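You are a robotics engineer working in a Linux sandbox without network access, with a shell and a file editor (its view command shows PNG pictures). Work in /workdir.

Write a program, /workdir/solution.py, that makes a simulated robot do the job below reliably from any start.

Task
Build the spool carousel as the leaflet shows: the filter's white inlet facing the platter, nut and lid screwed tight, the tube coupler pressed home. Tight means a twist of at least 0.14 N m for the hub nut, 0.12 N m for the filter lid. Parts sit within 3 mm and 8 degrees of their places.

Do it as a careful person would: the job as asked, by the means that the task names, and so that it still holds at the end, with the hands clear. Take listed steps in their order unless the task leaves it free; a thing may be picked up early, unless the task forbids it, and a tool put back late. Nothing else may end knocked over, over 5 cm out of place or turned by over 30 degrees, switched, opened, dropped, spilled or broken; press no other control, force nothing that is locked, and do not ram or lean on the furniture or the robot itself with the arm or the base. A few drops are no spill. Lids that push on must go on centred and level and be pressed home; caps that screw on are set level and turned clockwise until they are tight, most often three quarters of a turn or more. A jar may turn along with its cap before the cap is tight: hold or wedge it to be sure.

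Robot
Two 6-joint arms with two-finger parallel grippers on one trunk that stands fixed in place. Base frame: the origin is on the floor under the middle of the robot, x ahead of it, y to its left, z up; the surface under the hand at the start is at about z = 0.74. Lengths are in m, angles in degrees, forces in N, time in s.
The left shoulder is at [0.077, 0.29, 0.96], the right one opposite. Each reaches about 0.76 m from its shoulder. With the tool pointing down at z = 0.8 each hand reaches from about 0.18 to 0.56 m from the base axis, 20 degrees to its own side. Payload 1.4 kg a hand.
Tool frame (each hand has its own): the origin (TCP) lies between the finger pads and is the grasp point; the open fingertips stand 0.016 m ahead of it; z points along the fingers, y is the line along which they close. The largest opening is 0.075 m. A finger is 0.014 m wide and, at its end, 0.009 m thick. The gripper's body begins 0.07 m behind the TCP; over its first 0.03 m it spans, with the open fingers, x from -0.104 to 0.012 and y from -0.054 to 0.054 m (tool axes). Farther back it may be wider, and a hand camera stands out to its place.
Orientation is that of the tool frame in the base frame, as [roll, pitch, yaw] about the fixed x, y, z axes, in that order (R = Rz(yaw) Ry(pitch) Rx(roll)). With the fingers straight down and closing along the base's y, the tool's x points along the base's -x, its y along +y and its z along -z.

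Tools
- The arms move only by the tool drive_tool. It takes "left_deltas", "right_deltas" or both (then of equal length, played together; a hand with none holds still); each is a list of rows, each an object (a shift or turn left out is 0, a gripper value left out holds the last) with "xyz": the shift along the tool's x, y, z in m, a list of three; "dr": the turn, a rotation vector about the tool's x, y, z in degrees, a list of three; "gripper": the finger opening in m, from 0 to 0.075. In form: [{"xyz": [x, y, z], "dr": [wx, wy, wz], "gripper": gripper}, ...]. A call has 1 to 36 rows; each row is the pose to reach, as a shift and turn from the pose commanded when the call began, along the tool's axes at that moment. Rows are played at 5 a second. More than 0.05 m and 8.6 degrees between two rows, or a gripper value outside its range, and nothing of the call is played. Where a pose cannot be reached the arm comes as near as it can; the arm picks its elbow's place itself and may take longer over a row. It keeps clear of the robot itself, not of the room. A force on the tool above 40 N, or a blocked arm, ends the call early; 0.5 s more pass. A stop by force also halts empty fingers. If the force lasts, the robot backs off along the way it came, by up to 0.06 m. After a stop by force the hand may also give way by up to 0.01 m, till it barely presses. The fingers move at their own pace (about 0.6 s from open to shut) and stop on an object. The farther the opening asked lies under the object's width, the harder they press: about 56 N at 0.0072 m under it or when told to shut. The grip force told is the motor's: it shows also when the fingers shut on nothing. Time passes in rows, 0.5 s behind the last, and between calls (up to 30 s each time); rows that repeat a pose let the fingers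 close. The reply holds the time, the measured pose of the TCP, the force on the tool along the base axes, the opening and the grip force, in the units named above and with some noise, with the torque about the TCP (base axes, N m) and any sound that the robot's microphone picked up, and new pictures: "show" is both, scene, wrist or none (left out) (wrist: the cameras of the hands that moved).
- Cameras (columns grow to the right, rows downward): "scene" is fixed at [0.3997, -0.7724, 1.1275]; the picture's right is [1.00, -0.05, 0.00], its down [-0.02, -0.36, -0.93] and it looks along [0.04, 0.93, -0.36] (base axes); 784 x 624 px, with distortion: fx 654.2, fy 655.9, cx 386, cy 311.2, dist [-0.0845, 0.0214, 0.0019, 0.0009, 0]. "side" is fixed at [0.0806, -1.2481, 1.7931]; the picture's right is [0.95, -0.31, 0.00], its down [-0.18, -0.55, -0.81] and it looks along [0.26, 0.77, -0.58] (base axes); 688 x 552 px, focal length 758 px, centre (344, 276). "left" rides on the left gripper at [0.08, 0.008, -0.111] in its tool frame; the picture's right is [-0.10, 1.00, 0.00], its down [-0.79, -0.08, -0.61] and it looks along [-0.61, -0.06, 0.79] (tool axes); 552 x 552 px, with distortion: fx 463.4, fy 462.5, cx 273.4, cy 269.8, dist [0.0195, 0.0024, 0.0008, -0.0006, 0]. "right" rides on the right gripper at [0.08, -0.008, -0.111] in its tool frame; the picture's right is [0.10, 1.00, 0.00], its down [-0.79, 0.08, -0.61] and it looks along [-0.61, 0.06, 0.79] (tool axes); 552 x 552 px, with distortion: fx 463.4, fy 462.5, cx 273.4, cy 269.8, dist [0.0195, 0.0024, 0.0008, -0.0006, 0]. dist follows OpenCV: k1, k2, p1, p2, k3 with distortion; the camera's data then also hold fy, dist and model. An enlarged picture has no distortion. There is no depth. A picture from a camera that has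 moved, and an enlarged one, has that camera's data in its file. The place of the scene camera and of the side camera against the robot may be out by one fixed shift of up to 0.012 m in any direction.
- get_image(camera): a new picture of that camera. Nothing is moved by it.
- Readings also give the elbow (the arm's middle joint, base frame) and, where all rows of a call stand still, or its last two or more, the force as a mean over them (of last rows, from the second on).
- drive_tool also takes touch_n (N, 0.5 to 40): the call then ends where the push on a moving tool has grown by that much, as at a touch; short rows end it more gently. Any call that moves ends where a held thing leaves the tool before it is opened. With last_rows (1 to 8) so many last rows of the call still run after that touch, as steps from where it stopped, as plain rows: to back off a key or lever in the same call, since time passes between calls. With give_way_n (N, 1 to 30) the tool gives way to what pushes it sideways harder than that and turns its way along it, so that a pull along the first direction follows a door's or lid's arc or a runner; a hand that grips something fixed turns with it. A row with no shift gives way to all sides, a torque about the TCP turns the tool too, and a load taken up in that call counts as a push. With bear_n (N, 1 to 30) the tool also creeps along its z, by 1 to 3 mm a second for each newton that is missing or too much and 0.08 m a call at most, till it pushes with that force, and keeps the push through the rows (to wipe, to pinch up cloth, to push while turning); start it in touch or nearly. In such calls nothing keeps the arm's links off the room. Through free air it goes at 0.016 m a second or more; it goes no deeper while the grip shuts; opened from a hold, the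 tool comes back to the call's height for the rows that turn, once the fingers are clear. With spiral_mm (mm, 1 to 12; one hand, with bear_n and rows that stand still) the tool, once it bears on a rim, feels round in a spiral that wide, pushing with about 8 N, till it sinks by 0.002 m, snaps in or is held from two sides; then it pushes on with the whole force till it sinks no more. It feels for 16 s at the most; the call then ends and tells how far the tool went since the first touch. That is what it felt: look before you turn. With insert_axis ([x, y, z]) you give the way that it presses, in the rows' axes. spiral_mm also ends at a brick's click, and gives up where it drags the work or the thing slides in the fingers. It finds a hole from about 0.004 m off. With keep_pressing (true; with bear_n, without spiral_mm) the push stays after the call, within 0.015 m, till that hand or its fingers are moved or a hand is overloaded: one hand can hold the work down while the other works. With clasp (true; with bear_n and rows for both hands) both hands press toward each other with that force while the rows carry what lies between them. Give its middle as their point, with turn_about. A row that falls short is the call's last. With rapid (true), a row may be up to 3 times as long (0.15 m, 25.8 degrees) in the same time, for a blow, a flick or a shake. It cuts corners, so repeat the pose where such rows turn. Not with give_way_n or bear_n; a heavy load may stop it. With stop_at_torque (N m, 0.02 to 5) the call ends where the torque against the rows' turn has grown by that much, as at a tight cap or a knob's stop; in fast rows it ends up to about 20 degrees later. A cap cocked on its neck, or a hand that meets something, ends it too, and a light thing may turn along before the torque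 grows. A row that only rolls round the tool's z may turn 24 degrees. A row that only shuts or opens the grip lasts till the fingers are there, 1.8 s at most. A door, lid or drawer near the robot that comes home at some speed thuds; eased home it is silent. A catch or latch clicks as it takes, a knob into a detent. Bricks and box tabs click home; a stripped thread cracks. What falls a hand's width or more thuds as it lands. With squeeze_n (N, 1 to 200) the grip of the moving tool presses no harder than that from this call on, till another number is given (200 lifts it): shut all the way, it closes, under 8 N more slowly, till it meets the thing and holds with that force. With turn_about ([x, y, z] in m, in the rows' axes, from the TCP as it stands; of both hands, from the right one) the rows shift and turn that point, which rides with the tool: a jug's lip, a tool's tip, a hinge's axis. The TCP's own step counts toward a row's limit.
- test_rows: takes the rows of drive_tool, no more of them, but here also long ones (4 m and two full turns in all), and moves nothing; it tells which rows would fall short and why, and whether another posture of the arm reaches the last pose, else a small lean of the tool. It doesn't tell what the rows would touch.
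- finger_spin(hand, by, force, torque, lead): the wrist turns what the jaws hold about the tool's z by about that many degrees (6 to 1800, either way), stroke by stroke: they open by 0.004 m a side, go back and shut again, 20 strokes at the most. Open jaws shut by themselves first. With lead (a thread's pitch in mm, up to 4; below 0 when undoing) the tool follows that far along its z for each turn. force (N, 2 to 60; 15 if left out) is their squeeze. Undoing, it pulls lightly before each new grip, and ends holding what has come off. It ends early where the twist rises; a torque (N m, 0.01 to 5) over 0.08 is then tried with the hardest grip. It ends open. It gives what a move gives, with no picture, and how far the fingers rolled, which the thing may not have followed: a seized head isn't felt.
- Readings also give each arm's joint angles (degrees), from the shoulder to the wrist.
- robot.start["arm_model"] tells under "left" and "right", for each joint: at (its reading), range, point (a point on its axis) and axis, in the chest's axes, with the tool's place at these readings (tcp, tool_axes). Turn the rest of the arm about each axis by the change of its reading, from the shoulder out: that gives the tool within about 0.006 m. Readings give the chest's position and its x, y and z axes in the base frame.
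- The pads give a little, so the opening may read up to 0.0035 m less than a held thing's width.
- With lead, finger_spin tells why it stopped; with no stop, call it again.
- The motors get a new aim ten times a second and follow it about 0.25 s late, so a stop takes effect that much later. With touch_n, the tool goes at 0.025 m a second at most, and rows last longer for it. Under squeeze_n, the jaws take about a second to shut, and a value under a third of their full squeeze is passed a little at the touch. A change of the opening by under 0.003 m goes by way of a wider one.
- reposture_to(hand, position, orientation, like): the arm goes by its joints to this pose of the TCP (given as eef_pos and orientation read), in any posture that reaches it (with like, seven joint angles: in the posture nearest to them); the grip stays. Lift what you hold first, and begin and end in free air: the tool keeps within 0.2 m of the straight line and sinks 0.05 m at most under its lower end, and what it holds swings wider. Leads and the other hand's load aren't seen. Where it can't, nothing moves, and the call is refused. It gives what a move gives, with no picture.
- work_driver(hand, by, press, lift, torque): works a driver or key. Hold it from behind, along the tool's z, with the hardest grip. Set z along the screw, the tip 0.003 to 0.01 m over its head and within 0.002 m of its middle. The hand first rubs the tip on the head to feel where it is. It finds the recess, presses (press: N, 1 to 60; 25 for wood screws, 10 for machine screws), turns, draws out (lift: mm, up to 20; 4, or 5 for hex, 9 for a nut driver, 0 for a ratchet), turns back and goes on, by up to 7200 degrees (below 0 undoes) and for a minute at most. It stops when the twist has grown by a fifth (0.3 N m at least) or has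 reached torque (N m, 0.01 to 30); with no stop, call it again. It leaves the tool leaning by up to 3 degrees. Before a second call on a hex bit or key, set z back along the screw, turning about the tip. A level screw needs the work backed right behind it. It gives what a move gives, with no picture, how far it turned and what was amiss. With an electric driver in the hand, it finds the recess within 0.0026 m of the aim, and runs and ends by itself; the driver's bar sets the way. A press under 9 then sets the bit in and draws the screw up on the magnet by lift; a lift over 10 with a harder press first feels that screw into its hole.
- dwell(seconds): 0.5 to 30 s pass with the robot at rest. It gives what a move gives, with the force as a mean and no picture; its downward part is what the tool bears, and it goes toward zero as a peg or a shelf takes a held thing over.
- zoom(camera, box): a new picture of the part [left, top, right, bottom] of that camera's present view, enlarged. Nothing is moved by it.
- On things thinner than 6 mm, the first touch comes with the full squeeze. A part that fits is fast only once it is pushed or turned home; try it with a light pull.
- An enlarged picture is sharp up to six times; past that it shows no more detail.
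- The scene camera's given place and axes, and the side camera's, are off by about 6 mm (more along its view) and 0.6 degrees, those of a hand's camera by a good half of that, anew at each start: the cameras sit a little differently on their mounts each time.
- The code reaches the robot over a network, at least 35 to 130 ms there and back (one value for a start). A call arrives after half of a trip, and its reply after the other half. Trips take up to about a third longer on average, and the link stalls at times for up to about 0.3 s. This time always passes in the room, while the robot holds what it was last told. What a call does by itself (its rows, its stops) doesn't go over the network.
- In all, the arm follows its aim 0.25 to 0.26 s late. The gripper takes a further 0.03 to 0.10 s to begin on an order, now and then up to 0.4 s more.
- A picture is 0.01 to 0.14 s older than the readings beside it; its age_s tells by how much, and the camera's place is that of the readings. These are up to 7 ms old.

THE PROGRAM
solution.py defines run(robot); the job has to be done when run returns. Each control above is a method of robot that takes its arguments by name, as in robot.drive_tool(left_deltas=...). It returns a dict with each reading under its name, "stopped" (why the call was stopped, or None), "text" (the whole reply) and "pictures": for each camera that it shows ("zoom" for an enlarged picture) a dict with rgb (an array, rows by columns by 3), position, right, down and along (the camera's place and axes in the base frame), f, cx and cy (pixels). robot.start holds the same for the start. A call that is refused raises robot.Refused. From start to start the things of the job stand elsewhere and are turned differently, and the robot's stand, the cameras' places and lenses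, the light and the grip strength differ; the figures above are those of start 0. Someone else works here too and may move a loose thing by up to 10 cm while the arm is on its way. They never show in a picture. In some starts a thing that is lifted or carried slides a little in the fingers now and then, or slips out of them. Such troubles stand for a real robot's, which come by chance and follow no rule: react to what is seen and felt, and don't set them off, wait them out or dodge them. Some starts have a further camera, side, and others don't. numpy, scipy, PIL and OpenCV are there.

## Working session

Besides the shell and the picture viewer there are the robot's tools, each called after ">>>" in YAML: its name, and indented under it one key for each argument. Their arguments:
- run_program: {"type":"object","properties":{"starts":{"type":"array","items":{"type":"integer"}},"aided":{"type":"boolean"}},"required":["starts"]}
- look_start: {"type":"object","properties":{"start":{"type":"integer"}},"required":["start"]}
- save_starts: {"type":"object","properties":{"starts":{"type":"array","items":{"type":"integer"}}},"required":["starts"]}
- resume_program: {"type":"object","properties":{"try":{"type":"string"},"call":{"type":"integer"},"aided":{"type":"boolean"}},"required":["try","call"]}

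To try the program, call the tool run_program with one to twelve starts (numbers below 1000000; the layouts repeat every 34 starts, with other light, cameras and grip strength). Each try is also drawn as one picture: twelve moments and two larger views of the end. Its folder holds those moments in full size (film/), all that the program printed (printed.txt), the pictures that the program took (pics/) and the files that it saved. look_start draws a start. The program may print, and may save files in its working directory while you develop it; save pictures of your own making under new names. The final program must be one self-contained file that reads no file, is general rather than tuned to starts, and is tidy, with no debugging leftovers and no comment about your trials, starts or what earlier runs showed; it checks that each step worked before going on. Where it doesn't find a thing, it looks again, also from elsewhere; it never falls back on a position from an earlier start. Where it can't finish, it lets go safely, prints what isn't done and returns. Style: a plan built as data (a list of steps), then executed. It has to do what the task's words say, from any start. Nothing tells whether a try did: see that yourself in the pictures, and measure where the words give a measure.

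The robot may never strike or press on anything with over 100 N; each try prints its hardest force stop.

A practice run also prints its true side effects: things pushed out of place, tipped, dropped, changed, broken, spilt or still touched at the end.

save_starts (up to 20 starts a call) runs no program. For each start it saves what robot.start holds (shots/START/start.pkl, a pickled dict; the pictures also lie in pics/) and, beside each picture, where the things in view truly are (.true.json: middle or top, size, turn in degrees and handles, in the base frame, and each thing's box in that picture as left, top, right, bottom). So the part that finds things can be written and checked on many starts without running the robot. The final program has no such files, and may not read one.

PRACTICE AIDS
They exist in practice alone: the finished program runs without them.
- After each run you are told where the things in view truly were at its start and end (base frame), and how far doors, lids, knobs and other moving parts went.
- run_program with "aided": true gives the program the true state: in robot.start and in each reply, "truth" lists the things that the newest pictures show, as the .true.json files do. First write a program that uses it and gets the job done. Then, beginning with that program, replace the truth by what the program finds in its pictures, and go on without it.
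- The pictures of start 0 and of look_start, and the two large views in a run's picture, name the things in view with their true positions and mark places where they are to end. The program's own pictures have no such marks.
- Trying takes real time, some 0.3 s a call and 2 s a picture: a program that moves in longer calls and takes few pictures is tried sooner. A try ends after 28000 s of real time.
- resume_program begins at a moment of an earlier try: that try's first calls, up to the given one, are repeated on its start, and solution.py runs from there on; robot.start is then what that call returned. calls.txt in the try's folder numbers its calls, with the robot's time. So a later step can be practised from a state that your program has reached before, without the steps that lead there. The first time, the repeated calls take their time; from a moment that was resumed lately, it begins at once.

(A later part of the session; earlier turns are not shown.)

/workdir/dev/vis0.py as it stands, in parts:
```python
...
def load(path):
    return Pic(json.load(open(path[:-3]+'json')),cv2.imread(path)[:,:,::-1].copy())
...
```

```bash
cd /workdir; cat src/i_bench.py; for f in dev/build.py dev/lib.py dev/harness.py dev/exp2.py dev/bundle.py; do echo "#### $f"; cat $f; done
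```

```text
# ---------------------------------------------------------------------------------------------
# The bench: the arms, and what they have seen
# ---------------------------------------------------------------------------------------------

# Where the left hand goes to look over the table (x, y, z, yaw and pitch in degrees); the right one mirrors it.
SURVEY = [(0.22, 0.16, 0.95, 15, -20), (0.26, 0.08, 1.0, 30, 0), (0.26, 0.28, 1.0, 45, 0), (0.30, 0.28, 1.0, 75, 0),
          (0.50, 0.28, 0.95, 45, 10), (0.46, 0.28, 1.0, 15, 10), (0.46, 0.12, 0.95, -30, 10), (0.30, 0.16, 1.0, -60, 10)]
# Until it has been seen, the table is taken to be covered with things, and with taller ones at the back.
UNSEEN = [(0.45, 0, 0, 0.3, 0.6, 0, 0.84), (0.88, 0, 0, 0.3, 0.6, 0, 0.93), (0.93, 0, 0, 0.3, 0.6, 0, 1.01)]
CLOSE_BY = [3 * MM, 3 * MM, 1.5 * MM, 0.7 * DEG, 0.7 * DEG, 10 * DEG]


class Bench:
    """Keeps the poses of the things that are known; `built` lists those that are in their places."""

    def __init__(self, robot, plan):
        self.arms = [Arm(robot, 'left', 1), Arm(robot, 'right', -1)]
        self.counts = Counter(['leaflet', 'tray'] + [step.kind for step in plan])
        self.things, self.built, self.mistakes = [], [], []
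        self.clutter, self.wall, self.area = UNSEEN, 0.42, None
        self.working = None

    def all(self, kind):
        return [t for t in self.things if t.kind == kind]

    def loose(self, kind):
        return [t for t in self.all(kind) if t not in self.built]

    @property
    def base(self):
        return self.built[0]

    def besides(self, *things):
        return [t for t in self.things if t not in things]

    # Getting about

    def room(self, arm, *ignored):
        """What an arm must keep clear of."""
        side = arm.chain.side
        body = [(0.07, 0.3 * side, 0, 0, 0, 0.06, 1.1), (0.2, -0.33 * side, 0, 0.2, 0.08, 0, 1.4)]
        boxes = [box for t in self.besides(*ignored) if t.kind != 'leaflet' for box in footprints(t.shape, t.pose)]
        return Room(boxes + body + self.clutter, next((t.pose for t in self.all('leaflet')), None), self.wall)

    def go(self, arm, T, grip=None, load=None, show=True):
        """Takes an arm to a pose, with the other one out of its way."""
        if self.working not in (None, arm):
            self.park(self.working)
        self.working = arm
        spheres = hull(max(arm.width, grip or 0))
        room = self.room(arm)
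        if load:
            spheres, room = np.vstack([spheres, load.spheres]), self.room(arm, load.part)
        arm.follow(route(arm, T, room, spheres, 0.03 if load else 0.045), hold=2, grip=grip, show=show)

    def park(self, arm):
        self.working = None
        self.go(arm, tool_pose([0.27, 0.33 * arm.chain.side, 1.05], 0, 14 * DEG), show=False)
        self.working = None

    def tour(self, arm, poses):
        """Pictures from those of some poses that an arm gets to."""
        views = []
        for T in poses:
            with suppress(Trouble):
                self.go(arm, T, WIDE_OPEN)
                views.append(arm.look())
        return views

    def survey(self, arm, variant=0):
        """Pictures of an arm's half of the table; each variant looks from somewhat different places."""
        side, shift = arm.chain.side, (-1) ** variant * min(variant, 1) * np.array([0.02, 0.04, 0, 12, 0])
        return self.tour(arm, [tool_pose([x, y * side, z], yaw * side * DEG, pitch * DEG)
                               for x, y, z, yaw, pitch in SURVEY + shift])

    def circle(self, arm, point, count, distances=(0.22, 0.28, 0.35)):
        """Poses, as different as may be, from which an arm sees a point."""
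        poses = viewpoints(arm, point, self.room(arm), distances)
        angles = arm.true.inverse(poses)
        easy = (angles[:, 1] > -15 * DEG) & (abs(angles[:, 5]) < 85 * DEG)
        poses, angles = poses[easy], angles[easy] * [2, 1.5, 1.5, 1.5, 2.5, 0.7]
        chosen = [np.linalg.norm(angles - angles.mean(0), axis=1).argmin()] if len(poses) else []
        while 0 < len(chosen) < count:
            chosen.append(np.linalg.norm(angles[:, None] - angles[chosen], axis=2).min(1).argmax())
        return poses[chosen[:1] + sorted(chosen[1:], key=lambda i: angles[i, 5])]

    # Getting to know the table

    def prepare(self):
        """Looks the table over, calibrates both arms on the base and finds the parts."""
        for arm in self.arms:
            arm.anchor()
            self.park(arm)
        pictures, base = {arm: [] for arm in self.arms}, None
        for variant in range(3):
            for arm in self.arms:
                views = self.survey(arm, variant)
                balance_white(arm, views)
                find_mount(arm, views)
                pictures[arm] += [view.source for view in views]
            fits = [fit for arm in self.arms for source in pictures[arm] if (fit := find_base(arm.view(*source)))]
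            if fits:
                base = max(fits, key=lambda fit: (fit.share - 0.45) * fit.seen).pose
                break
        if base is None:
            raise Trouble('the base is not to be seen')
        base = pose(p=[*base[:2, 3], TABLE]) @ spin(heading(base))
        for arm, freedom in zip(self.arms[::-1], (1.0, 1e-4)):
            base = self.calibrate_on(arm, base, np.array([0.03, 0.03, 1e-5, 1e-5, 1e-5, 0.1]) * freedom + 1e-6)
        self.things = [Thing('base', base)]
        self.built = self.things[:]
        views = [arm.view(*source) for arm in self.arms for source in pictures[arm]]
        self.take_stock(views)
        for variant in (1, 2):
            if self.missing():
                views += [view for arm in self.arms[::-1] for view in self.survey(arm, variant)]
                self.take_stock(views[-2 * len(SURVEY):])
        if not self.all('leaflet'):
            raise Trouble('the leaflet is not to be seen')
        places = np.array([t.middle[:2] for t in self.things if t.kind != 'leaflet'])
        beyond = (0.45, places[:, 1].min() - 0.4, 0, 0.4, 0.3, 0, TABLE + 0.085)
        self.wall, self.clutter, self.area = find_wall(views), find_clutter(views, self.things) + [beyond], ConvexHull(places)

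    def calibrate_on(self, arm, base, spread):
        """Calibrates an arm on pictures of the base from all sides. Gives the base's pose."""
        shape = SHAPES['base']
        for distances in ((0.22, 0.28, 0.35), (0.25, 0.32), (0.24, 0.3, 0.38)):
            seen, misses = [], np.array([])
            for T in self.circle(arm, apply(base, [0.025, 0, 0]), 8, distances):
                for view in self.tour(arm, [T]):
                    fit = fit_edges([view], shape, slide(view, shape, base, 0.025)[0], [0.02] * 3 + [2 * DEG] * 3, 5 * MM)
                    fit = fit if fit.share > 0.6 else find_base(view)
                    if fit:
                        seen.append((view, fit))
                        found, misses = calibrate(arm, seen, base, spread)
                        base = found if misses[-1] < 3 else base
            log(arm.name, 'calibration', misses.round(1), [round(f.share, 2) for _, f in seen])  #DEV
            if (misses < 3).sum() >= max(5, len(misses) - 2):
                return found
            spread = np.array([0.03, 0.03, 1e-5, 1e-5, 1e-5, 0.1])
        raise Trouble(f'the {arm.name} arm could not be calibrated')

    def missing(self):
        return [kind for kind in KINDS if len(self.all(kind)) < self.counts[kind]]

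    def take_stock(self, views):
        """Searches pictures for whatever is missing."""
        for kind in self.missing():
            for score, T in search(views, kind, self.things):
                thing = Thing(kind, T)
                refuted = any(k == kind and np.linalg.norm(thing.middle - p) < 0.012 for k, p in self.mistakes)
                if score > (0.4 if refuted or kind == 'ball' else 0.25) and kind in self.missing() and not taken(thing.middle, self.all(kind)):
                    self.things.append(thing)
                    log('found', kind, round(score, 2), T[:3, 3] / MM, 'lying' * int(T[2, 2] < 0.9))  #DEV

    def recover(self, kind, point):
        """Looks for a part that has gone from a point: first round there, then all over the table."""
        arms = sorted(self.arms, key=lambda arm: np.linalg.norm(point - arm.chain.shoulder))
        known = len(self.all(kind))
        self.take_stock(self.tour(arms[0], self.circle(arms[0], point, 3, (0.25, 0.3))))
        for variant, arm in product(range(3), arms):
            if len(self.all(kind)) == known:
                self.take_stock(self.survey(arm, variant))

    # Keeping track

    def shift(self, thing, T):
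        """Takes a new pose for a thing; what is built moves with the base."""
        if thing is self.base:
            for part in self.built[1:]:
                part.pose = T @ inv(thing.pose) @ part.pose
        thing.pose = T

    def track(self, view, thing, reach=0.014):
        """Brings a thing's pose up to date from a picture. Tells whether it was found near where it should be."""
        others = self.besides(thing)
        if thing.kind == 'ball':
            near = [(score, T) for score, T in glints(view, others) if apart(T, thing.pose) < reach]
            score, T = max(near, key=lambda pair: pair[0], default=(0.0, None))
        else:
            score, T = best_guess(view, thing.kind, [thing.pose], others, reach)
        if score > 0.4:
            self.shift(thing, T)
        return score > 0.4

    def track_around(self, view, point, *ignored):
        """Brings up to date what lies round a point and shows well in a picture."""
        for thing in self.besides(*ignored, *self.built[1:]):
            dots = apply(thing.pose, thing.shape.dots[::5])
            near = np.linalg.norm(thing.middle - point) < 0.1 + thing.shape.radius
            if near and thing.kind != 'leaflet' and view.shows(dots).mean() > (0.25 if thing.shape.radius > 0.1 else 0.7):
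                self.track(view, thing, 0.004 if thing is self.base else 0.012)

    def measure(self, arm, thing, guesses=None, spread=CLOSE_BY, reach=0.006, view=None):
        """Fits a thing to an enlarged picture. Gives the fit, or None if the thing isn't there."""
        view = view or arm.zoom(thing.middle, thing.shape.size + reach + 0.002)
        shape, guesses = thing.shape, guesses or [thing.pose]
        others = in_the_way(view, shape, thing.pose, self.besides(thing))
        turns = np.arange(-2, 3) * shape.period / 5 if 0 < shape.period < 2 else [0]
        tried = [slide(view, shape, T @ spin(turn), reach, others) for T in guesses for turn in turns]
        T = max(tried, key=lambda pair: pair[1])[0]
        fit = fit_edges([view], shape, T, spread, 1.5 * MM, others)
        colours = colour_share(view, shape, fit.pose, others) if thing.kind != 'ball' else 1.0
        show(view, f'{thing.kind} {fit.share:.2f} {colours:.2f}', [(shape, fit.pose, others)])  #DEV
        log('  measure', thing.kind, f'{fit.share:.2f} {colours:.2f} {fit.seen:.0f}', step_text(fit.pose, thing.pose))  #DEV
        return fit if fit.share > 0.3 and colours > 0.6 and fit.seen > 10 else None
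#### dev/build.py
"""build.py [tail.py] : development build with a tail;  build.py final : the clean single file"""
import glob,sys,re
src=''.join(open(f).read() for f in sorted(glob.glob('/workdir/src/[a-y]_*.py')))
if sys.argv[1]=='final':
    out=''.join(l for l in src.splitlines(True) if '#DEV' not in l)
else:
    out=src+"\nimport sys,pickle,time\nsys.path.insert(0,'/workdir/dev')\nfrom harness import *\nnp.set_printoptions(precision=2,suppress=True,linewidth=190)\n"+open('/workdir/dev/'+sys.argv[1]).read()
open('/workdir/solution.py','w').write(out)
#### dev/lib.py
"""loads the src files into one namespace (development only)"""
import glob,os,sys,pickle,time
sys.path.insert(0,'/workdir/tmp')
from montage import montage
for _f in sorted(glob.glob('/workdir/src/[a-y]_*.py')):
    exec(compile(open(_f).read(),_f,'exec'),globals())
np.set_printoptions(precision=2,suppress=True,linewidth=190)
def overlay(view,items,sc=1.0,box=None,r=1):
    im=cv2.resize(view.rgb[:,:,::-1].copy(),None,fx=sc,fy=sc,interpolation=cv2.INTER_CUBIC)
    for k,it in enumerate(items):
        shape,T=it[:2];P,D,w=outline(view,shape,T,it[2] if len(it)>2 else ())
        if len(P)==0: continue
        for p,x in zip(view.project(apply(T,P)),w):
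            cv2.circle(im,tuple(int(round(v*8)) for v in (p+.5)*sc-.5),8*r,[(0,0,255),(255,0,255),(0,255,0)][k%3] if x>.9 else (255,128,0),-1,cv2.LINE_AA,3)
    if box is not None:
        c=(view.project(box[0])*sc).astype(int);h=int(box[1]/view.pixel_size(box[0])*sc)
        im=cv2.getRectSubPix(im,(2*h,2*h),tuple(map(float,c)));im=cv2.resize(im,(box[2],box[2]),interpolation=cv2.INTER_AREA)
    return im
from harness import *
def load_run(run):
    """calibrated arms and all wrist views of a run"""
    out=pickle.load(open(f'/workdir/runs/{run}/out.pkl','rb'));R=Replay(run)
    A={h:Arm(R,h,s) for h,s in(('left',1),('right',-1))}
    for h,a in A.items(): a.mount=out[h]['mount'];a.white=out[h]['white'];a.adjust(out[h]['errors'])
    V={}
    for i,(nm,kw,r) in enumerate(read(run)):
        if nm in('drive_tool','reposture_to') and isinstance(r,dict):
            h=kw.get('hand') or ('left' if 'left_deltas' in kw else 'right');a=A[h];a.take(r)
            if h in r['pictures']: V[i]=a.look();V[i].who=h
    for h,a in A.items():
        balance_white(a,[v for v in V.values() if v.who==h][:8])
    for i,v in V.items(): V[i]=A[v.who].view(*v.source);V[i].who=v.who
    return out,A,V
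import json,re
NAMES={'ball cage':'cage','spool platter':'platter','ball bearing':'bearing','brass washer':'washer','filter post':'post','hub adapter':'adapter','filter housing':'housing','hub nut':'nut','felt wiper':'felt','steel ball':'ball','carousel base':'base'}
def truth(run,base):
    """true start poses, carried into the frame in which the base is at `base`"""
    s=int(re.search(r'start(\d+)',run).group(1))%34
    th=json.load(open(f'/workdir/shots/{s}/pics/000_scene.true.json'))['things']
    P=[(NAMES.get(t['name'],t['name']),pose(rot(UP*t['yaw']*DEG),[*t['centre'][:2],t['foot_top_z'][0]]),t) for t in th]
    G=base@inv(P[0][1]@at(-34))
    return [(n,G@T,t) for n,T,t in P[1:]]
def mosaic(V,h=0,xr=(.8,.1),yr=(.62,-.62),px=.001):
    X,Y=np.meshgrid(np.arange(*xr,-px),np.arange(*yr,-px),indexing='ij');P=np.stack([X,Y,0*X+TABLE+h],-1)
    acc=np.zeros(P.shape);best=np.zeros(X.shape)
    for v in V:
        uv=v.project(P);ok=cv2.resize(v.shows(P[::5,::5].reshape(-1,3)).reshape(P[::5,::5].shape[:2]).astype(np.uint8),X.shape[::-1],interpolation=cv2.INTER_NEAREST)>0
        w=ok/(.1+np.linalg.norm(P[...,:2]-v.eye[:2],axis=-1));m=w>best;best[m]=w[m];acc[m]=v.sample(v.balanced,uv)[m]
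    return np.clip(acc[:,:,::-1]*1.1,0,255).astype(np.uint8)
#### dev/harness.py
"""development-only wrapper: records every call so that a run can be replayed offline"""
import pickle,time,os,json,glob,cv2,numpy as np
class Rec:
    def __init__(s,robot):
        s._r=robot;s.start=robot.start;s.Refused=robot.Refused;s.n=0;s.f=open('rec.pkl','wb');s.real=0;s._dump(('start',{},robot.start))
    def _dump(s,e):
        r=e[2]
        if isinstance(r,dict):
            r=dict(r);r['pictures']={k:dict(p,rgb=cv2.imencode('.png',np.asarray(p['rgb']),[cv2.IMWRITE_PNG_COMPRESSION,1])[1]) for k,p in r.get('pictures',{}).items()}
        pickle.dump((e[0],e[1],r),s.f);s.f.flush()
    def __getattr__(s,name):
        if name.startswith('_'): raise AttributeError(name)
        def call(**kw):
            t=time.time()
            try: r=getattr(s._r,name)(**kw)
            except s.Refused as e: s._dump((name,kw,str(e)));raise
            s.real+=time.time()-t;s.n+=1;s._dump((name,kw,r));return r
        return call
def read(run,pics=True):
    f=open(glob.glob(f'/workdir/runs/{run}/rec.pkl')[0] if '_' in run else glob.glob(f'/workdir/runs/{run}*/rec.pkl')[0],'rb')
    while True:
        try: e=pickle.load(f)
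        except EOFError: return
        if isinstance(e[2],dict) and pics:
            for p in e[2]['pictures'].values(): p['rgb']=cv2.imdecode(p['rgb'],1)
        yield e
class End(BaseException): pass
class Replay:
    class Refused(Exception): pass
    def __init__(s,run,upto=10**9,skip=0):
        s.it=read(run);s.start=next(s.it)[2];s.n=0;s.upto=upto;s.real=0
        for _ in range(skip): e=next(s.it);s.n+=1
    def __getattr__(s,name):
        if name.startswith('_'): raise AttributeError(name)
        def call(**kw):
            e=next(s.it,None)
            if e is None or s.n>=s.upto: raise End('end')
            if e[0]!=name: raise End(f'diverged at {s.n+1}: {name} vs {e[0]}')
            if isinstance(e[2],str): raise s.Refused(e[2])
            s.n+=1;return e[2]
        return call
#### dev/exp2.py
SURVEY=[(.22,.16,.95,15,-20),(.26,.08,1,30,0),(.26,.28,1,45,0),(.3,.28,1,75,0),(.5,.28,.95,45,10),(.46,.28,1,15,10),(.46,.12,.95,-30,10),(.3,.16,1,-60,10)]
ROOM=Room([(.45,0,0,.3,.6,0,.84)])
def go(arm,T,show=True,room=ROOM):
    arm.follow(route(arm,T,room,hull(.075)),hold=2,show=show,grip=.075)
def diverse(arm,P,n):
    Q=arm.true.inverse(P);ok=(Q[:,1]>-15*DEG)&(abs(Q[:,5])<85*DEG);P=P[ok];Q=Q[ok]*[2,1.5,1.5,1.5,2.5,.7];ch=[np.linalg.norm(Q-Q.mean(0),axis=1).argmin()]
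    while len(ch)<n: ch.append(np.linalg.norm(Q[:,None]-Q[ch],axis=2).min(1).argmax())
    return P[ch[:1]+sorted(ch[1:],key=lambda i:Q[i,5])]
NAMES={'ball cage':'cage','spool platter':'platter','ball bearing':'bearing','brass washer':'washer','filter post':'post','hub adapter':'adapter','filter housing':'housing','hub nut':'nut','felt wiper':'felt','steel ball':'ball','carousel base':'base'}
def run(robot):
    t0=time.time();pass
    robot=Rec(robot);arms=[Arm(robot,'left',1),Arm(robot,'right',-1)];out={}
    park=lambda a:tool_pose([.27,.32*a.chain.side,1.05],0,14*DEG)
    for a in arms: a.anchor();go(a,park(a),False)
    found={}
    for a in arms:
        V=[];s=a.chain.side
        for x,y,z,yaw,p in SURVEY:
            try: go(a,tool_pose([x,y*s,z],yaw*s*DEG,p*DEG))
            except Trouble as e: print(e)
            V.append(a.look())
        go(a,park(a),False)
        balance_white(a,V);find_mount(a,V);V=[a.view(*v.source) for v in V];out[a.name+'survey']=[v.source for v in V]
        F=[(v,find_base(v)) for v in V];found[a.name]=sorted([x for x in F if x[1]],key=lambda x:-(x[1].share-.5)*x[1].seen)
        print(a.name,' '.join('%.2f/%d'%(f.share,f.seen) for v,f in found[a.name]))
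    base=max(sum(found.values(),[]),key=lambda x:(x[1].share-.5)*x[1].seen)[1].pose;base=pose(rot(UP*heading(base)),[*base[:2,3],TABLE]);spread=[.03,.03,1e-5,1e-5,1e-5,.1]
    for a in arms:
        S=[]
        for T in diverse(a,viewpoints(a,apply(base,[.025,0,0]),ROOM,(.22,.28,.35))[0],7):
            try: go(a,T)
            except Trouble as e: print(e)
            v=a.look();f=fit_edges([v],SHAPES['base'],slide(v,SHAPES['base'],base,.025)[0],[.02]*3+[2*DEG]*3,5*MM)
            if f.share<.75: f=find_base(v) or f;print('searched',round(f.share,2))
            if f.share>.7: S.append((v,f));base,m=calibrate(a,S,base,spread)
        print(a.name,m.round(1));spread=[1e-5]*6
        out[a.name]=dict(errors=a.errors,mount=a.mount,white=a.white);out[a.name+'cal']=[v.source for v,f in S]
        go(a,park(a),False)
    out['base']=base;pickle.dump(out,open('out.pkl','wb'));print('t',a.reply['t'],'real',time.time()-t0)
#### dev/bundle.py
from lib import *
from scipy.spatial import cKDTree
def bundle(build,D,free,groups,its=(2,1.5,1,.7,.5,.35,.25,.2,.2),sd=2.0,hook=None):
    """groups: dict(pose,prior,spread,views=[(view,key)]); build(D,key)->Shape; widths in mm"""
    D0=dict(D)
    for wd in its:
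        keys={k for g in groups for _,k in g['views']}
        S0={k:build(D,k) for k in keys};S1={k:[build({**D,n:D[n]+.03},k) for n in free] for k in keys}
        H=np.diag([1/sd**2]*len(free)).astype(float);b=np.array([(D0[n]-D[n])/sd**2 for n in free]);M=[];allr=[]
        for g in groups:
            T=g['pose'];A=np.diag(1/np.square(g['spread']));a=A@difference(g['prior'],T);Bm=np.zeros((6,len(free)))
            for v,k in g['views']:
                P,Tg,w=outline(v,S0[k],T,g.get('others',()))
                if len(P)<6: continue
                size=v.pixel_size(apply(T,P.mean(0)));W=max(wd*MM/size,.8);uv,n=edge_pixels(v,T,P,Tg)
                off,st=v.steps(uv,n,np.ceil(2*W));me=np.where(st>2,np.minimum(st,15),0)*np.exp(-.5*(off/W)**2);j=np.arange(len(P)),me.argmax(1)
                r=off[j];wt=w*np.clip((st[j]-2)/5,0,1)/(1+(r/(.5*W))**2)**2/(.35*W)**2*min(1,100/w.sum())
                J=np.array([((v.project(apply(nudged(T,e*1e-5),P))-uv)*n).sum(1)/1e-5 for e in np.eye(6)]).T;JG=[];eye=apply(inv(T),v.eye)
                for s in S1[k]:
                    Q=np.vstack([apply(x.frame,x.edges(apply(inv(x.frame),eye))[0]) for x in s.solids]);d,i=cKDTree(Q).query(P)
                    JG.append(((v.project(apply(T,Q[i]))-uv)*n).sum(1)/.03*(d<.1*MM))
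                JG=np.array(JG).T.reshape(len(P),-1)
                A=A+J.T@(J*wt[:,None]);a=a+J.T@(wt*r);Bm+=J.T@(JG*wt[:,None]);H+=JG.T@(JG*wt[:,None]);b+=JG.T@(wt*r);allr+=list(abs(r*size*1e3)[(st[j]>4)&(w>.9)])
            Ai=np.linalg.inv(A);H-=Bm.T@Ai@Bm;b-=Bm.T@Ai@a;M.append((Ai,Bm,a))
        d=np.linalg.solve(H,b)
        for n,x in zip(free,d): D[n]+=float(x)
        for g,(Ai,Bm,a) in zip(groups,M): g['pose']=nudged(g['pose'],Ai@(a-Bm@d))
    print('med %.3f p80 %.3f'%(np.median(allr),np.percentile(allr,80)),', '.join('%s=%.2f(%.2f)'%(n,D[n],s) for n,s in zip(free,np.sqrt(np.diag(np.linalg.inv(H))))))
    return D
```

View /workdir/tmp/leaflet.png

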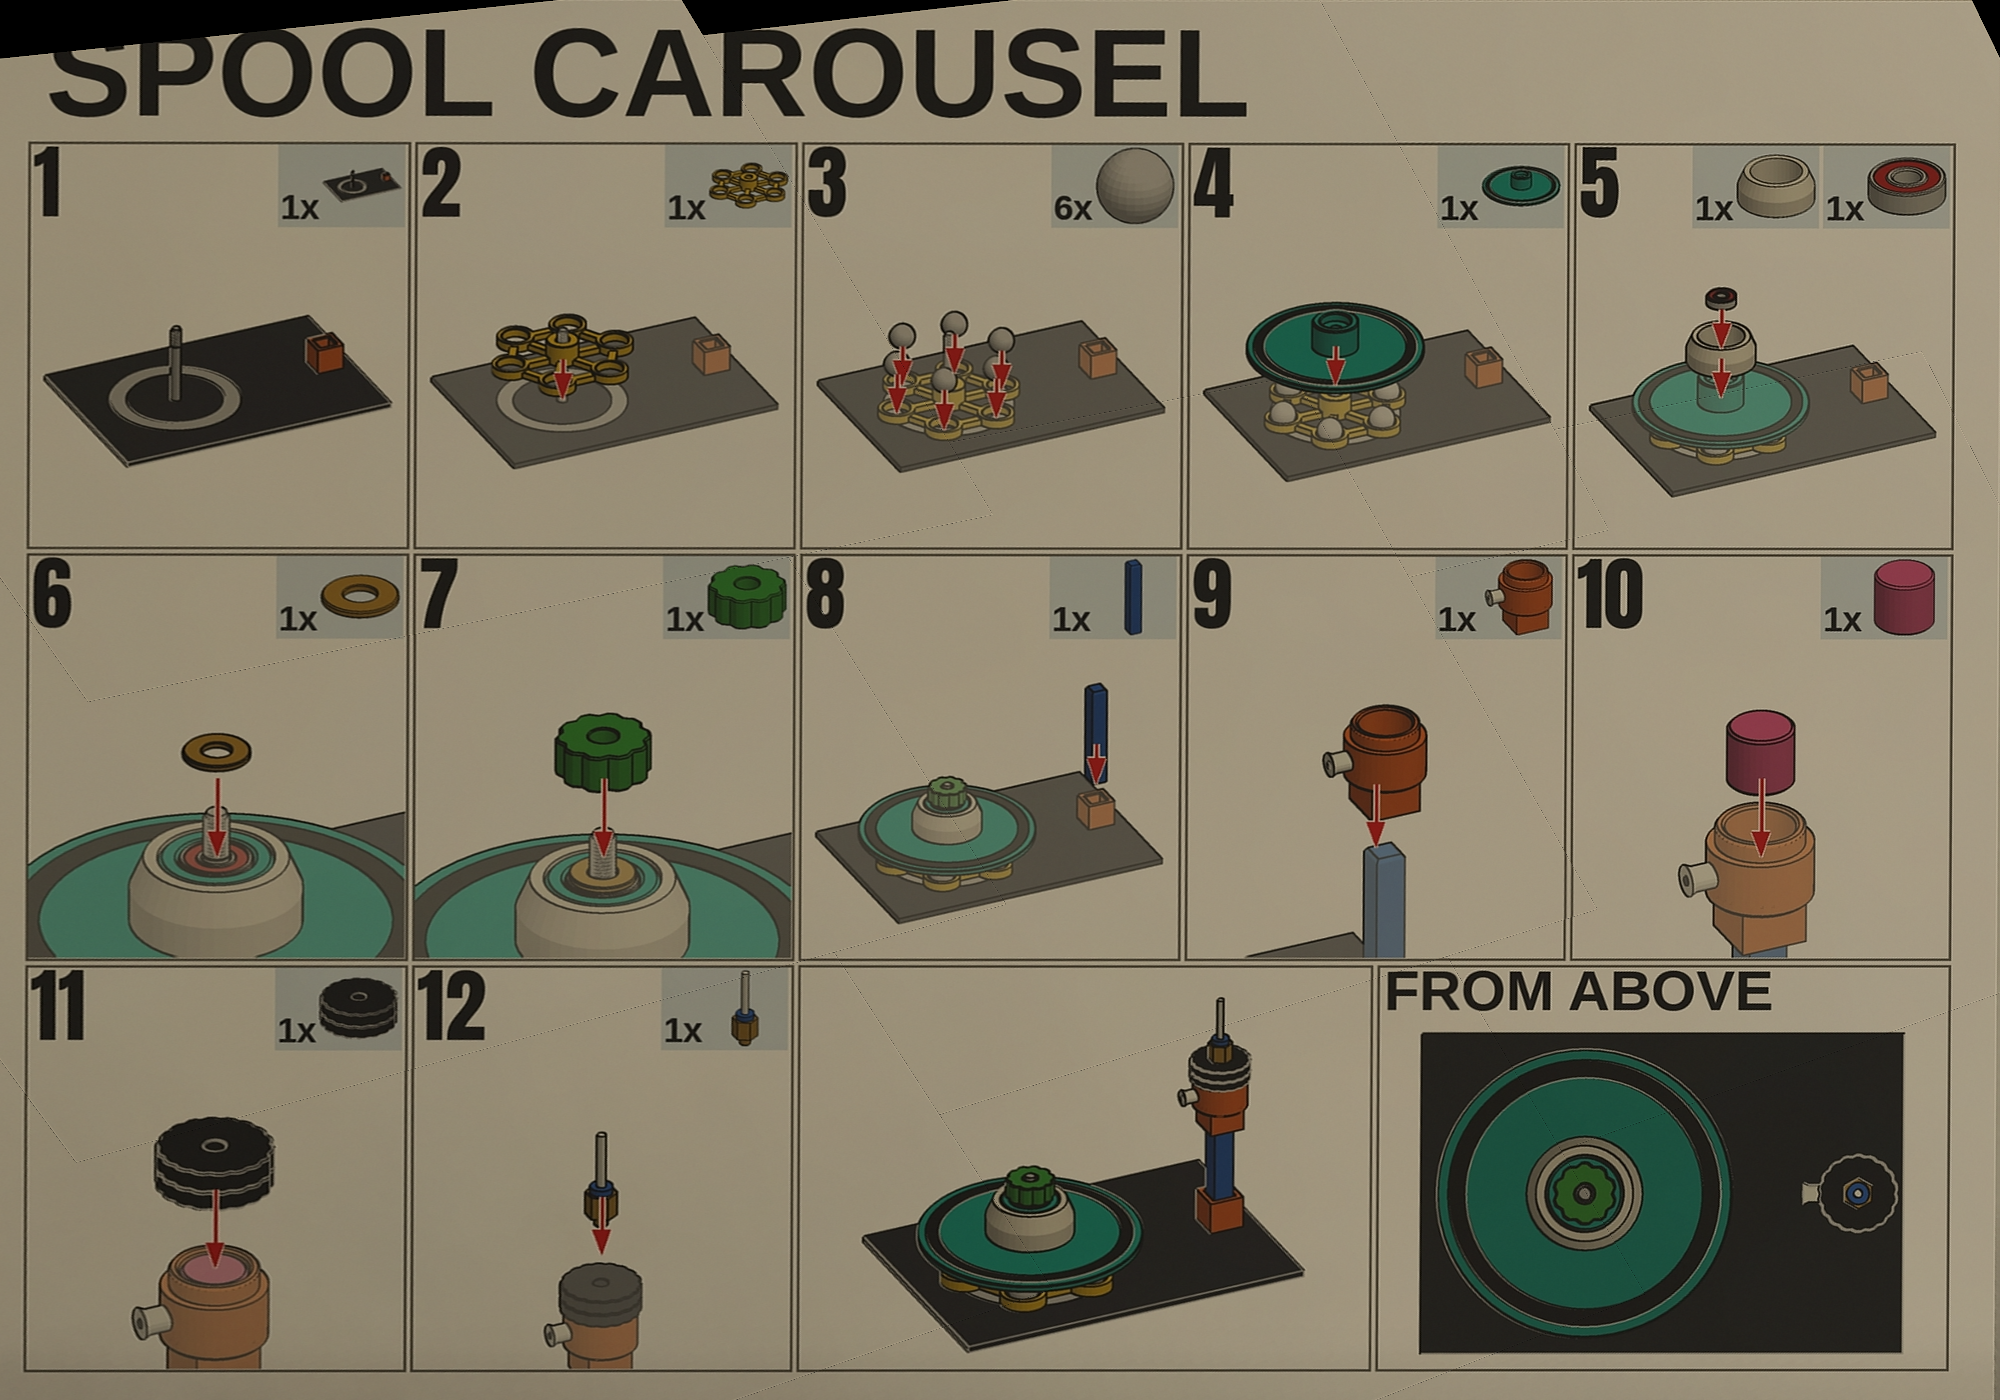

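View /workdir/start0/pics/000_scene.png

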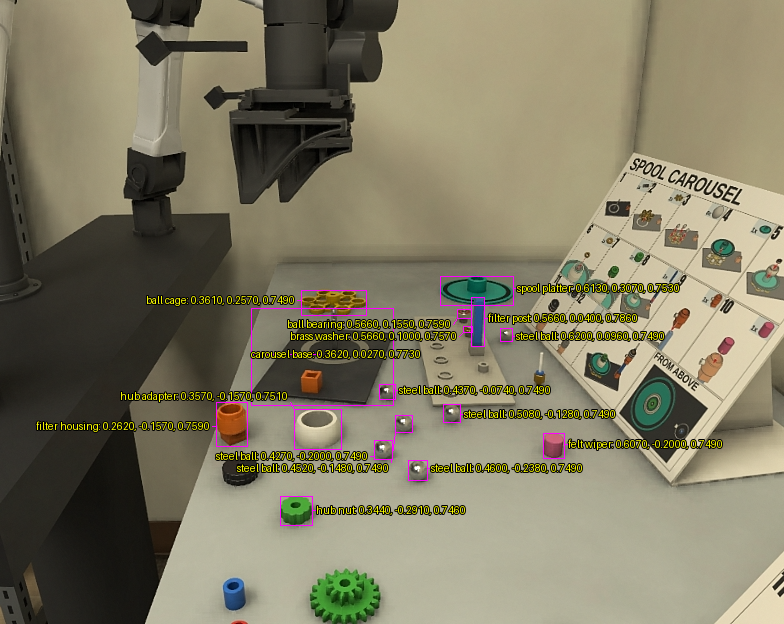

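```bash
cd /workdir; python3 -c "
import json
d=json.load(open('shots/0/pics/000_scene.true.json'))
for t in d['things']: print({k:v for k,v in t.items() if k not in('box',)})
" | cut -c1-260; ls runs | tail -5; cat tmp/montage.py
```

```text
{'name': 'carousel base', 'centre': [0.362, 0.027, 0.773], 'size': [0.212, 0.144, 0.067], 'yaw': -102.0, 'tilt': 0, 'foot_top_z': [0.74, 0.807]}
{'name': 'ball cage', 'centre': [0.361, 0.257, 0.749], 'size': [0.111, 0.1, 0.018], 'yaw': 53.0, 'tilt': 0, 'foot_top_z': [0.74, 0.757]}
{'name': 'steel ball', 'centre': [0.437, -0.074, 0.749], 'size': [0.019, 0.019, 0.019], 'yaw': 51.0, 'tilt': 85, 'foot_top_z': [0.736, 0.763]}
{'name': 'steel ball', 'centre': [0.62, 0.096, 0.749], 'size': [0.019, 0.019, 0.019], 'yaw': 14.0, 'tilt': 0, 'foot_top_z': [0.74, 0.759]}
{'name': 'steel ball', 'centre': [0.427, -0.2, 0.749], 'size': [0.019, 0.019, 0.019], 'yaw': 163.0, 'tilt': 0, 'foot_top_z': [0.74, 0.759]}
{'name': 'steel ball', 'centre': [0.508, -0.128, 0.749], 'size': [0.019, 0.019, 0.019], 'yaw': 3.0, 'tilt': 0, 'foot_top_z': [0.74, 0.759]}
{'name': 'steel ball', 'centre': [0.46, -0.238, 0.749], 'size': [0.019, 0.019, 0.019], 'yaw': 173.0, 'tilt': 0, 'foot_top_z': [0.74, 0.759]}
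{'name': 'steel ball', 'centre': [0.452, -0.148, 0.749], 'size': [0.019, 0.019, 0.019], 'yaw': 20.0, 'tilt': 0, 'foot_top_z': [0.74, 0.759]}
{'name': 'spool platter', 'centre': [0.613, 0.307, 0.753], 'size': [0.13, 0.13, 0.026], 'yaw': 22.0, 'tilt': 0, 'foot_top_z': [0.74, 0.766]}
{'name': 'ball bearing', 'centre': [0.566, 0.155, 0.759], 'size': [0.022, 0.022, 0.007], 'yaw': -90.0, 'tilt': 0, 'foot_top_z': [0.756, 0.763]}
{'name': 'hub adapter', 'centre': [0.357, -0.157, 0.751], 'size': [0.051, 0.051, 0.022], 'yaw': -115.0, 'tilt': 0, 'foot_top_z': [0.74, 0.762]}
{'name': 'brass washer', 'centre': [0.566, 0.1, 0.757], 'size': [0.02, 0.02, 0.002], 'yaw': -90.0, 'tilt': 0, 'foot_top_z': [0.756, 0.758]}
{'name': 'filter post', 'centre': [0.566, 0.04, 0.786], 'size': [0.012, 0.012, 0.08], 'yaw': -90.0, 'tilt': 0, 'foot_top_z': [0.746, 0.826]}
{'name': 'filter housing', 'centre': [0.262, -0.157, 0.759], 'size': [0.04, 0.032, 0.038], 'yaw': -51.0, 'tilt': 0, 'foot_top_z': [0.74, 0.778]}
{'name': 'felt wiper', 'centre': [0.607, -0.2, 0.749], 'size': [0.02, 0.02, 0.019], 'yaw': -146.0, 'tilt': 0, 'foot_top_z': [0.74, 0.759]}
{'name': 'hub nut', 'centre': [0.344, -0.291, 0.746], 'size': [0.028, 0.028, 0.012], 'yaw': -155.0, 'tilt': 0, 'foot_top_z': [0.74, 0.752]}
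013_start4
013_start5
013_start6
013_start7
013_start8
import sys, cv2, numpy as np
def montage(paths, out, cols, scale=1.0, labels=None):
    ims=[]
    for i,p in enumerate(paths):
        im=cv2.imread(p) if isinstance(p,str) else p
        if im is None: continue
        im=cv2.resize(im,None,fx=scale,fy=scale,interpolation=cv2.INTER_AREA if scale<1 else cv2.INTER_CUBIC)
        if labels: cv2.putText(im,str(labels[i]),(5,20),cv2.FONT_HERSHEY_SIMPLEX,0.6,(0,0,255),2)
        ims.append(im)
    h=max(i.shape[0] for i in ims); w=max(i.shape[1] for i in ims)
    rows=(len(ims)+cols-1)//cols
    M=np.zeros((rows*h,cols*w,3),np.uint8)
    for k,im in enumerate(ims):
        M[(k//cols)*h:(k//cols)*h+im.shape[0],(k%cols)*w:(k%cols)*w+im.shape[1]]=im
    cv2.imwrite(out,M)
```

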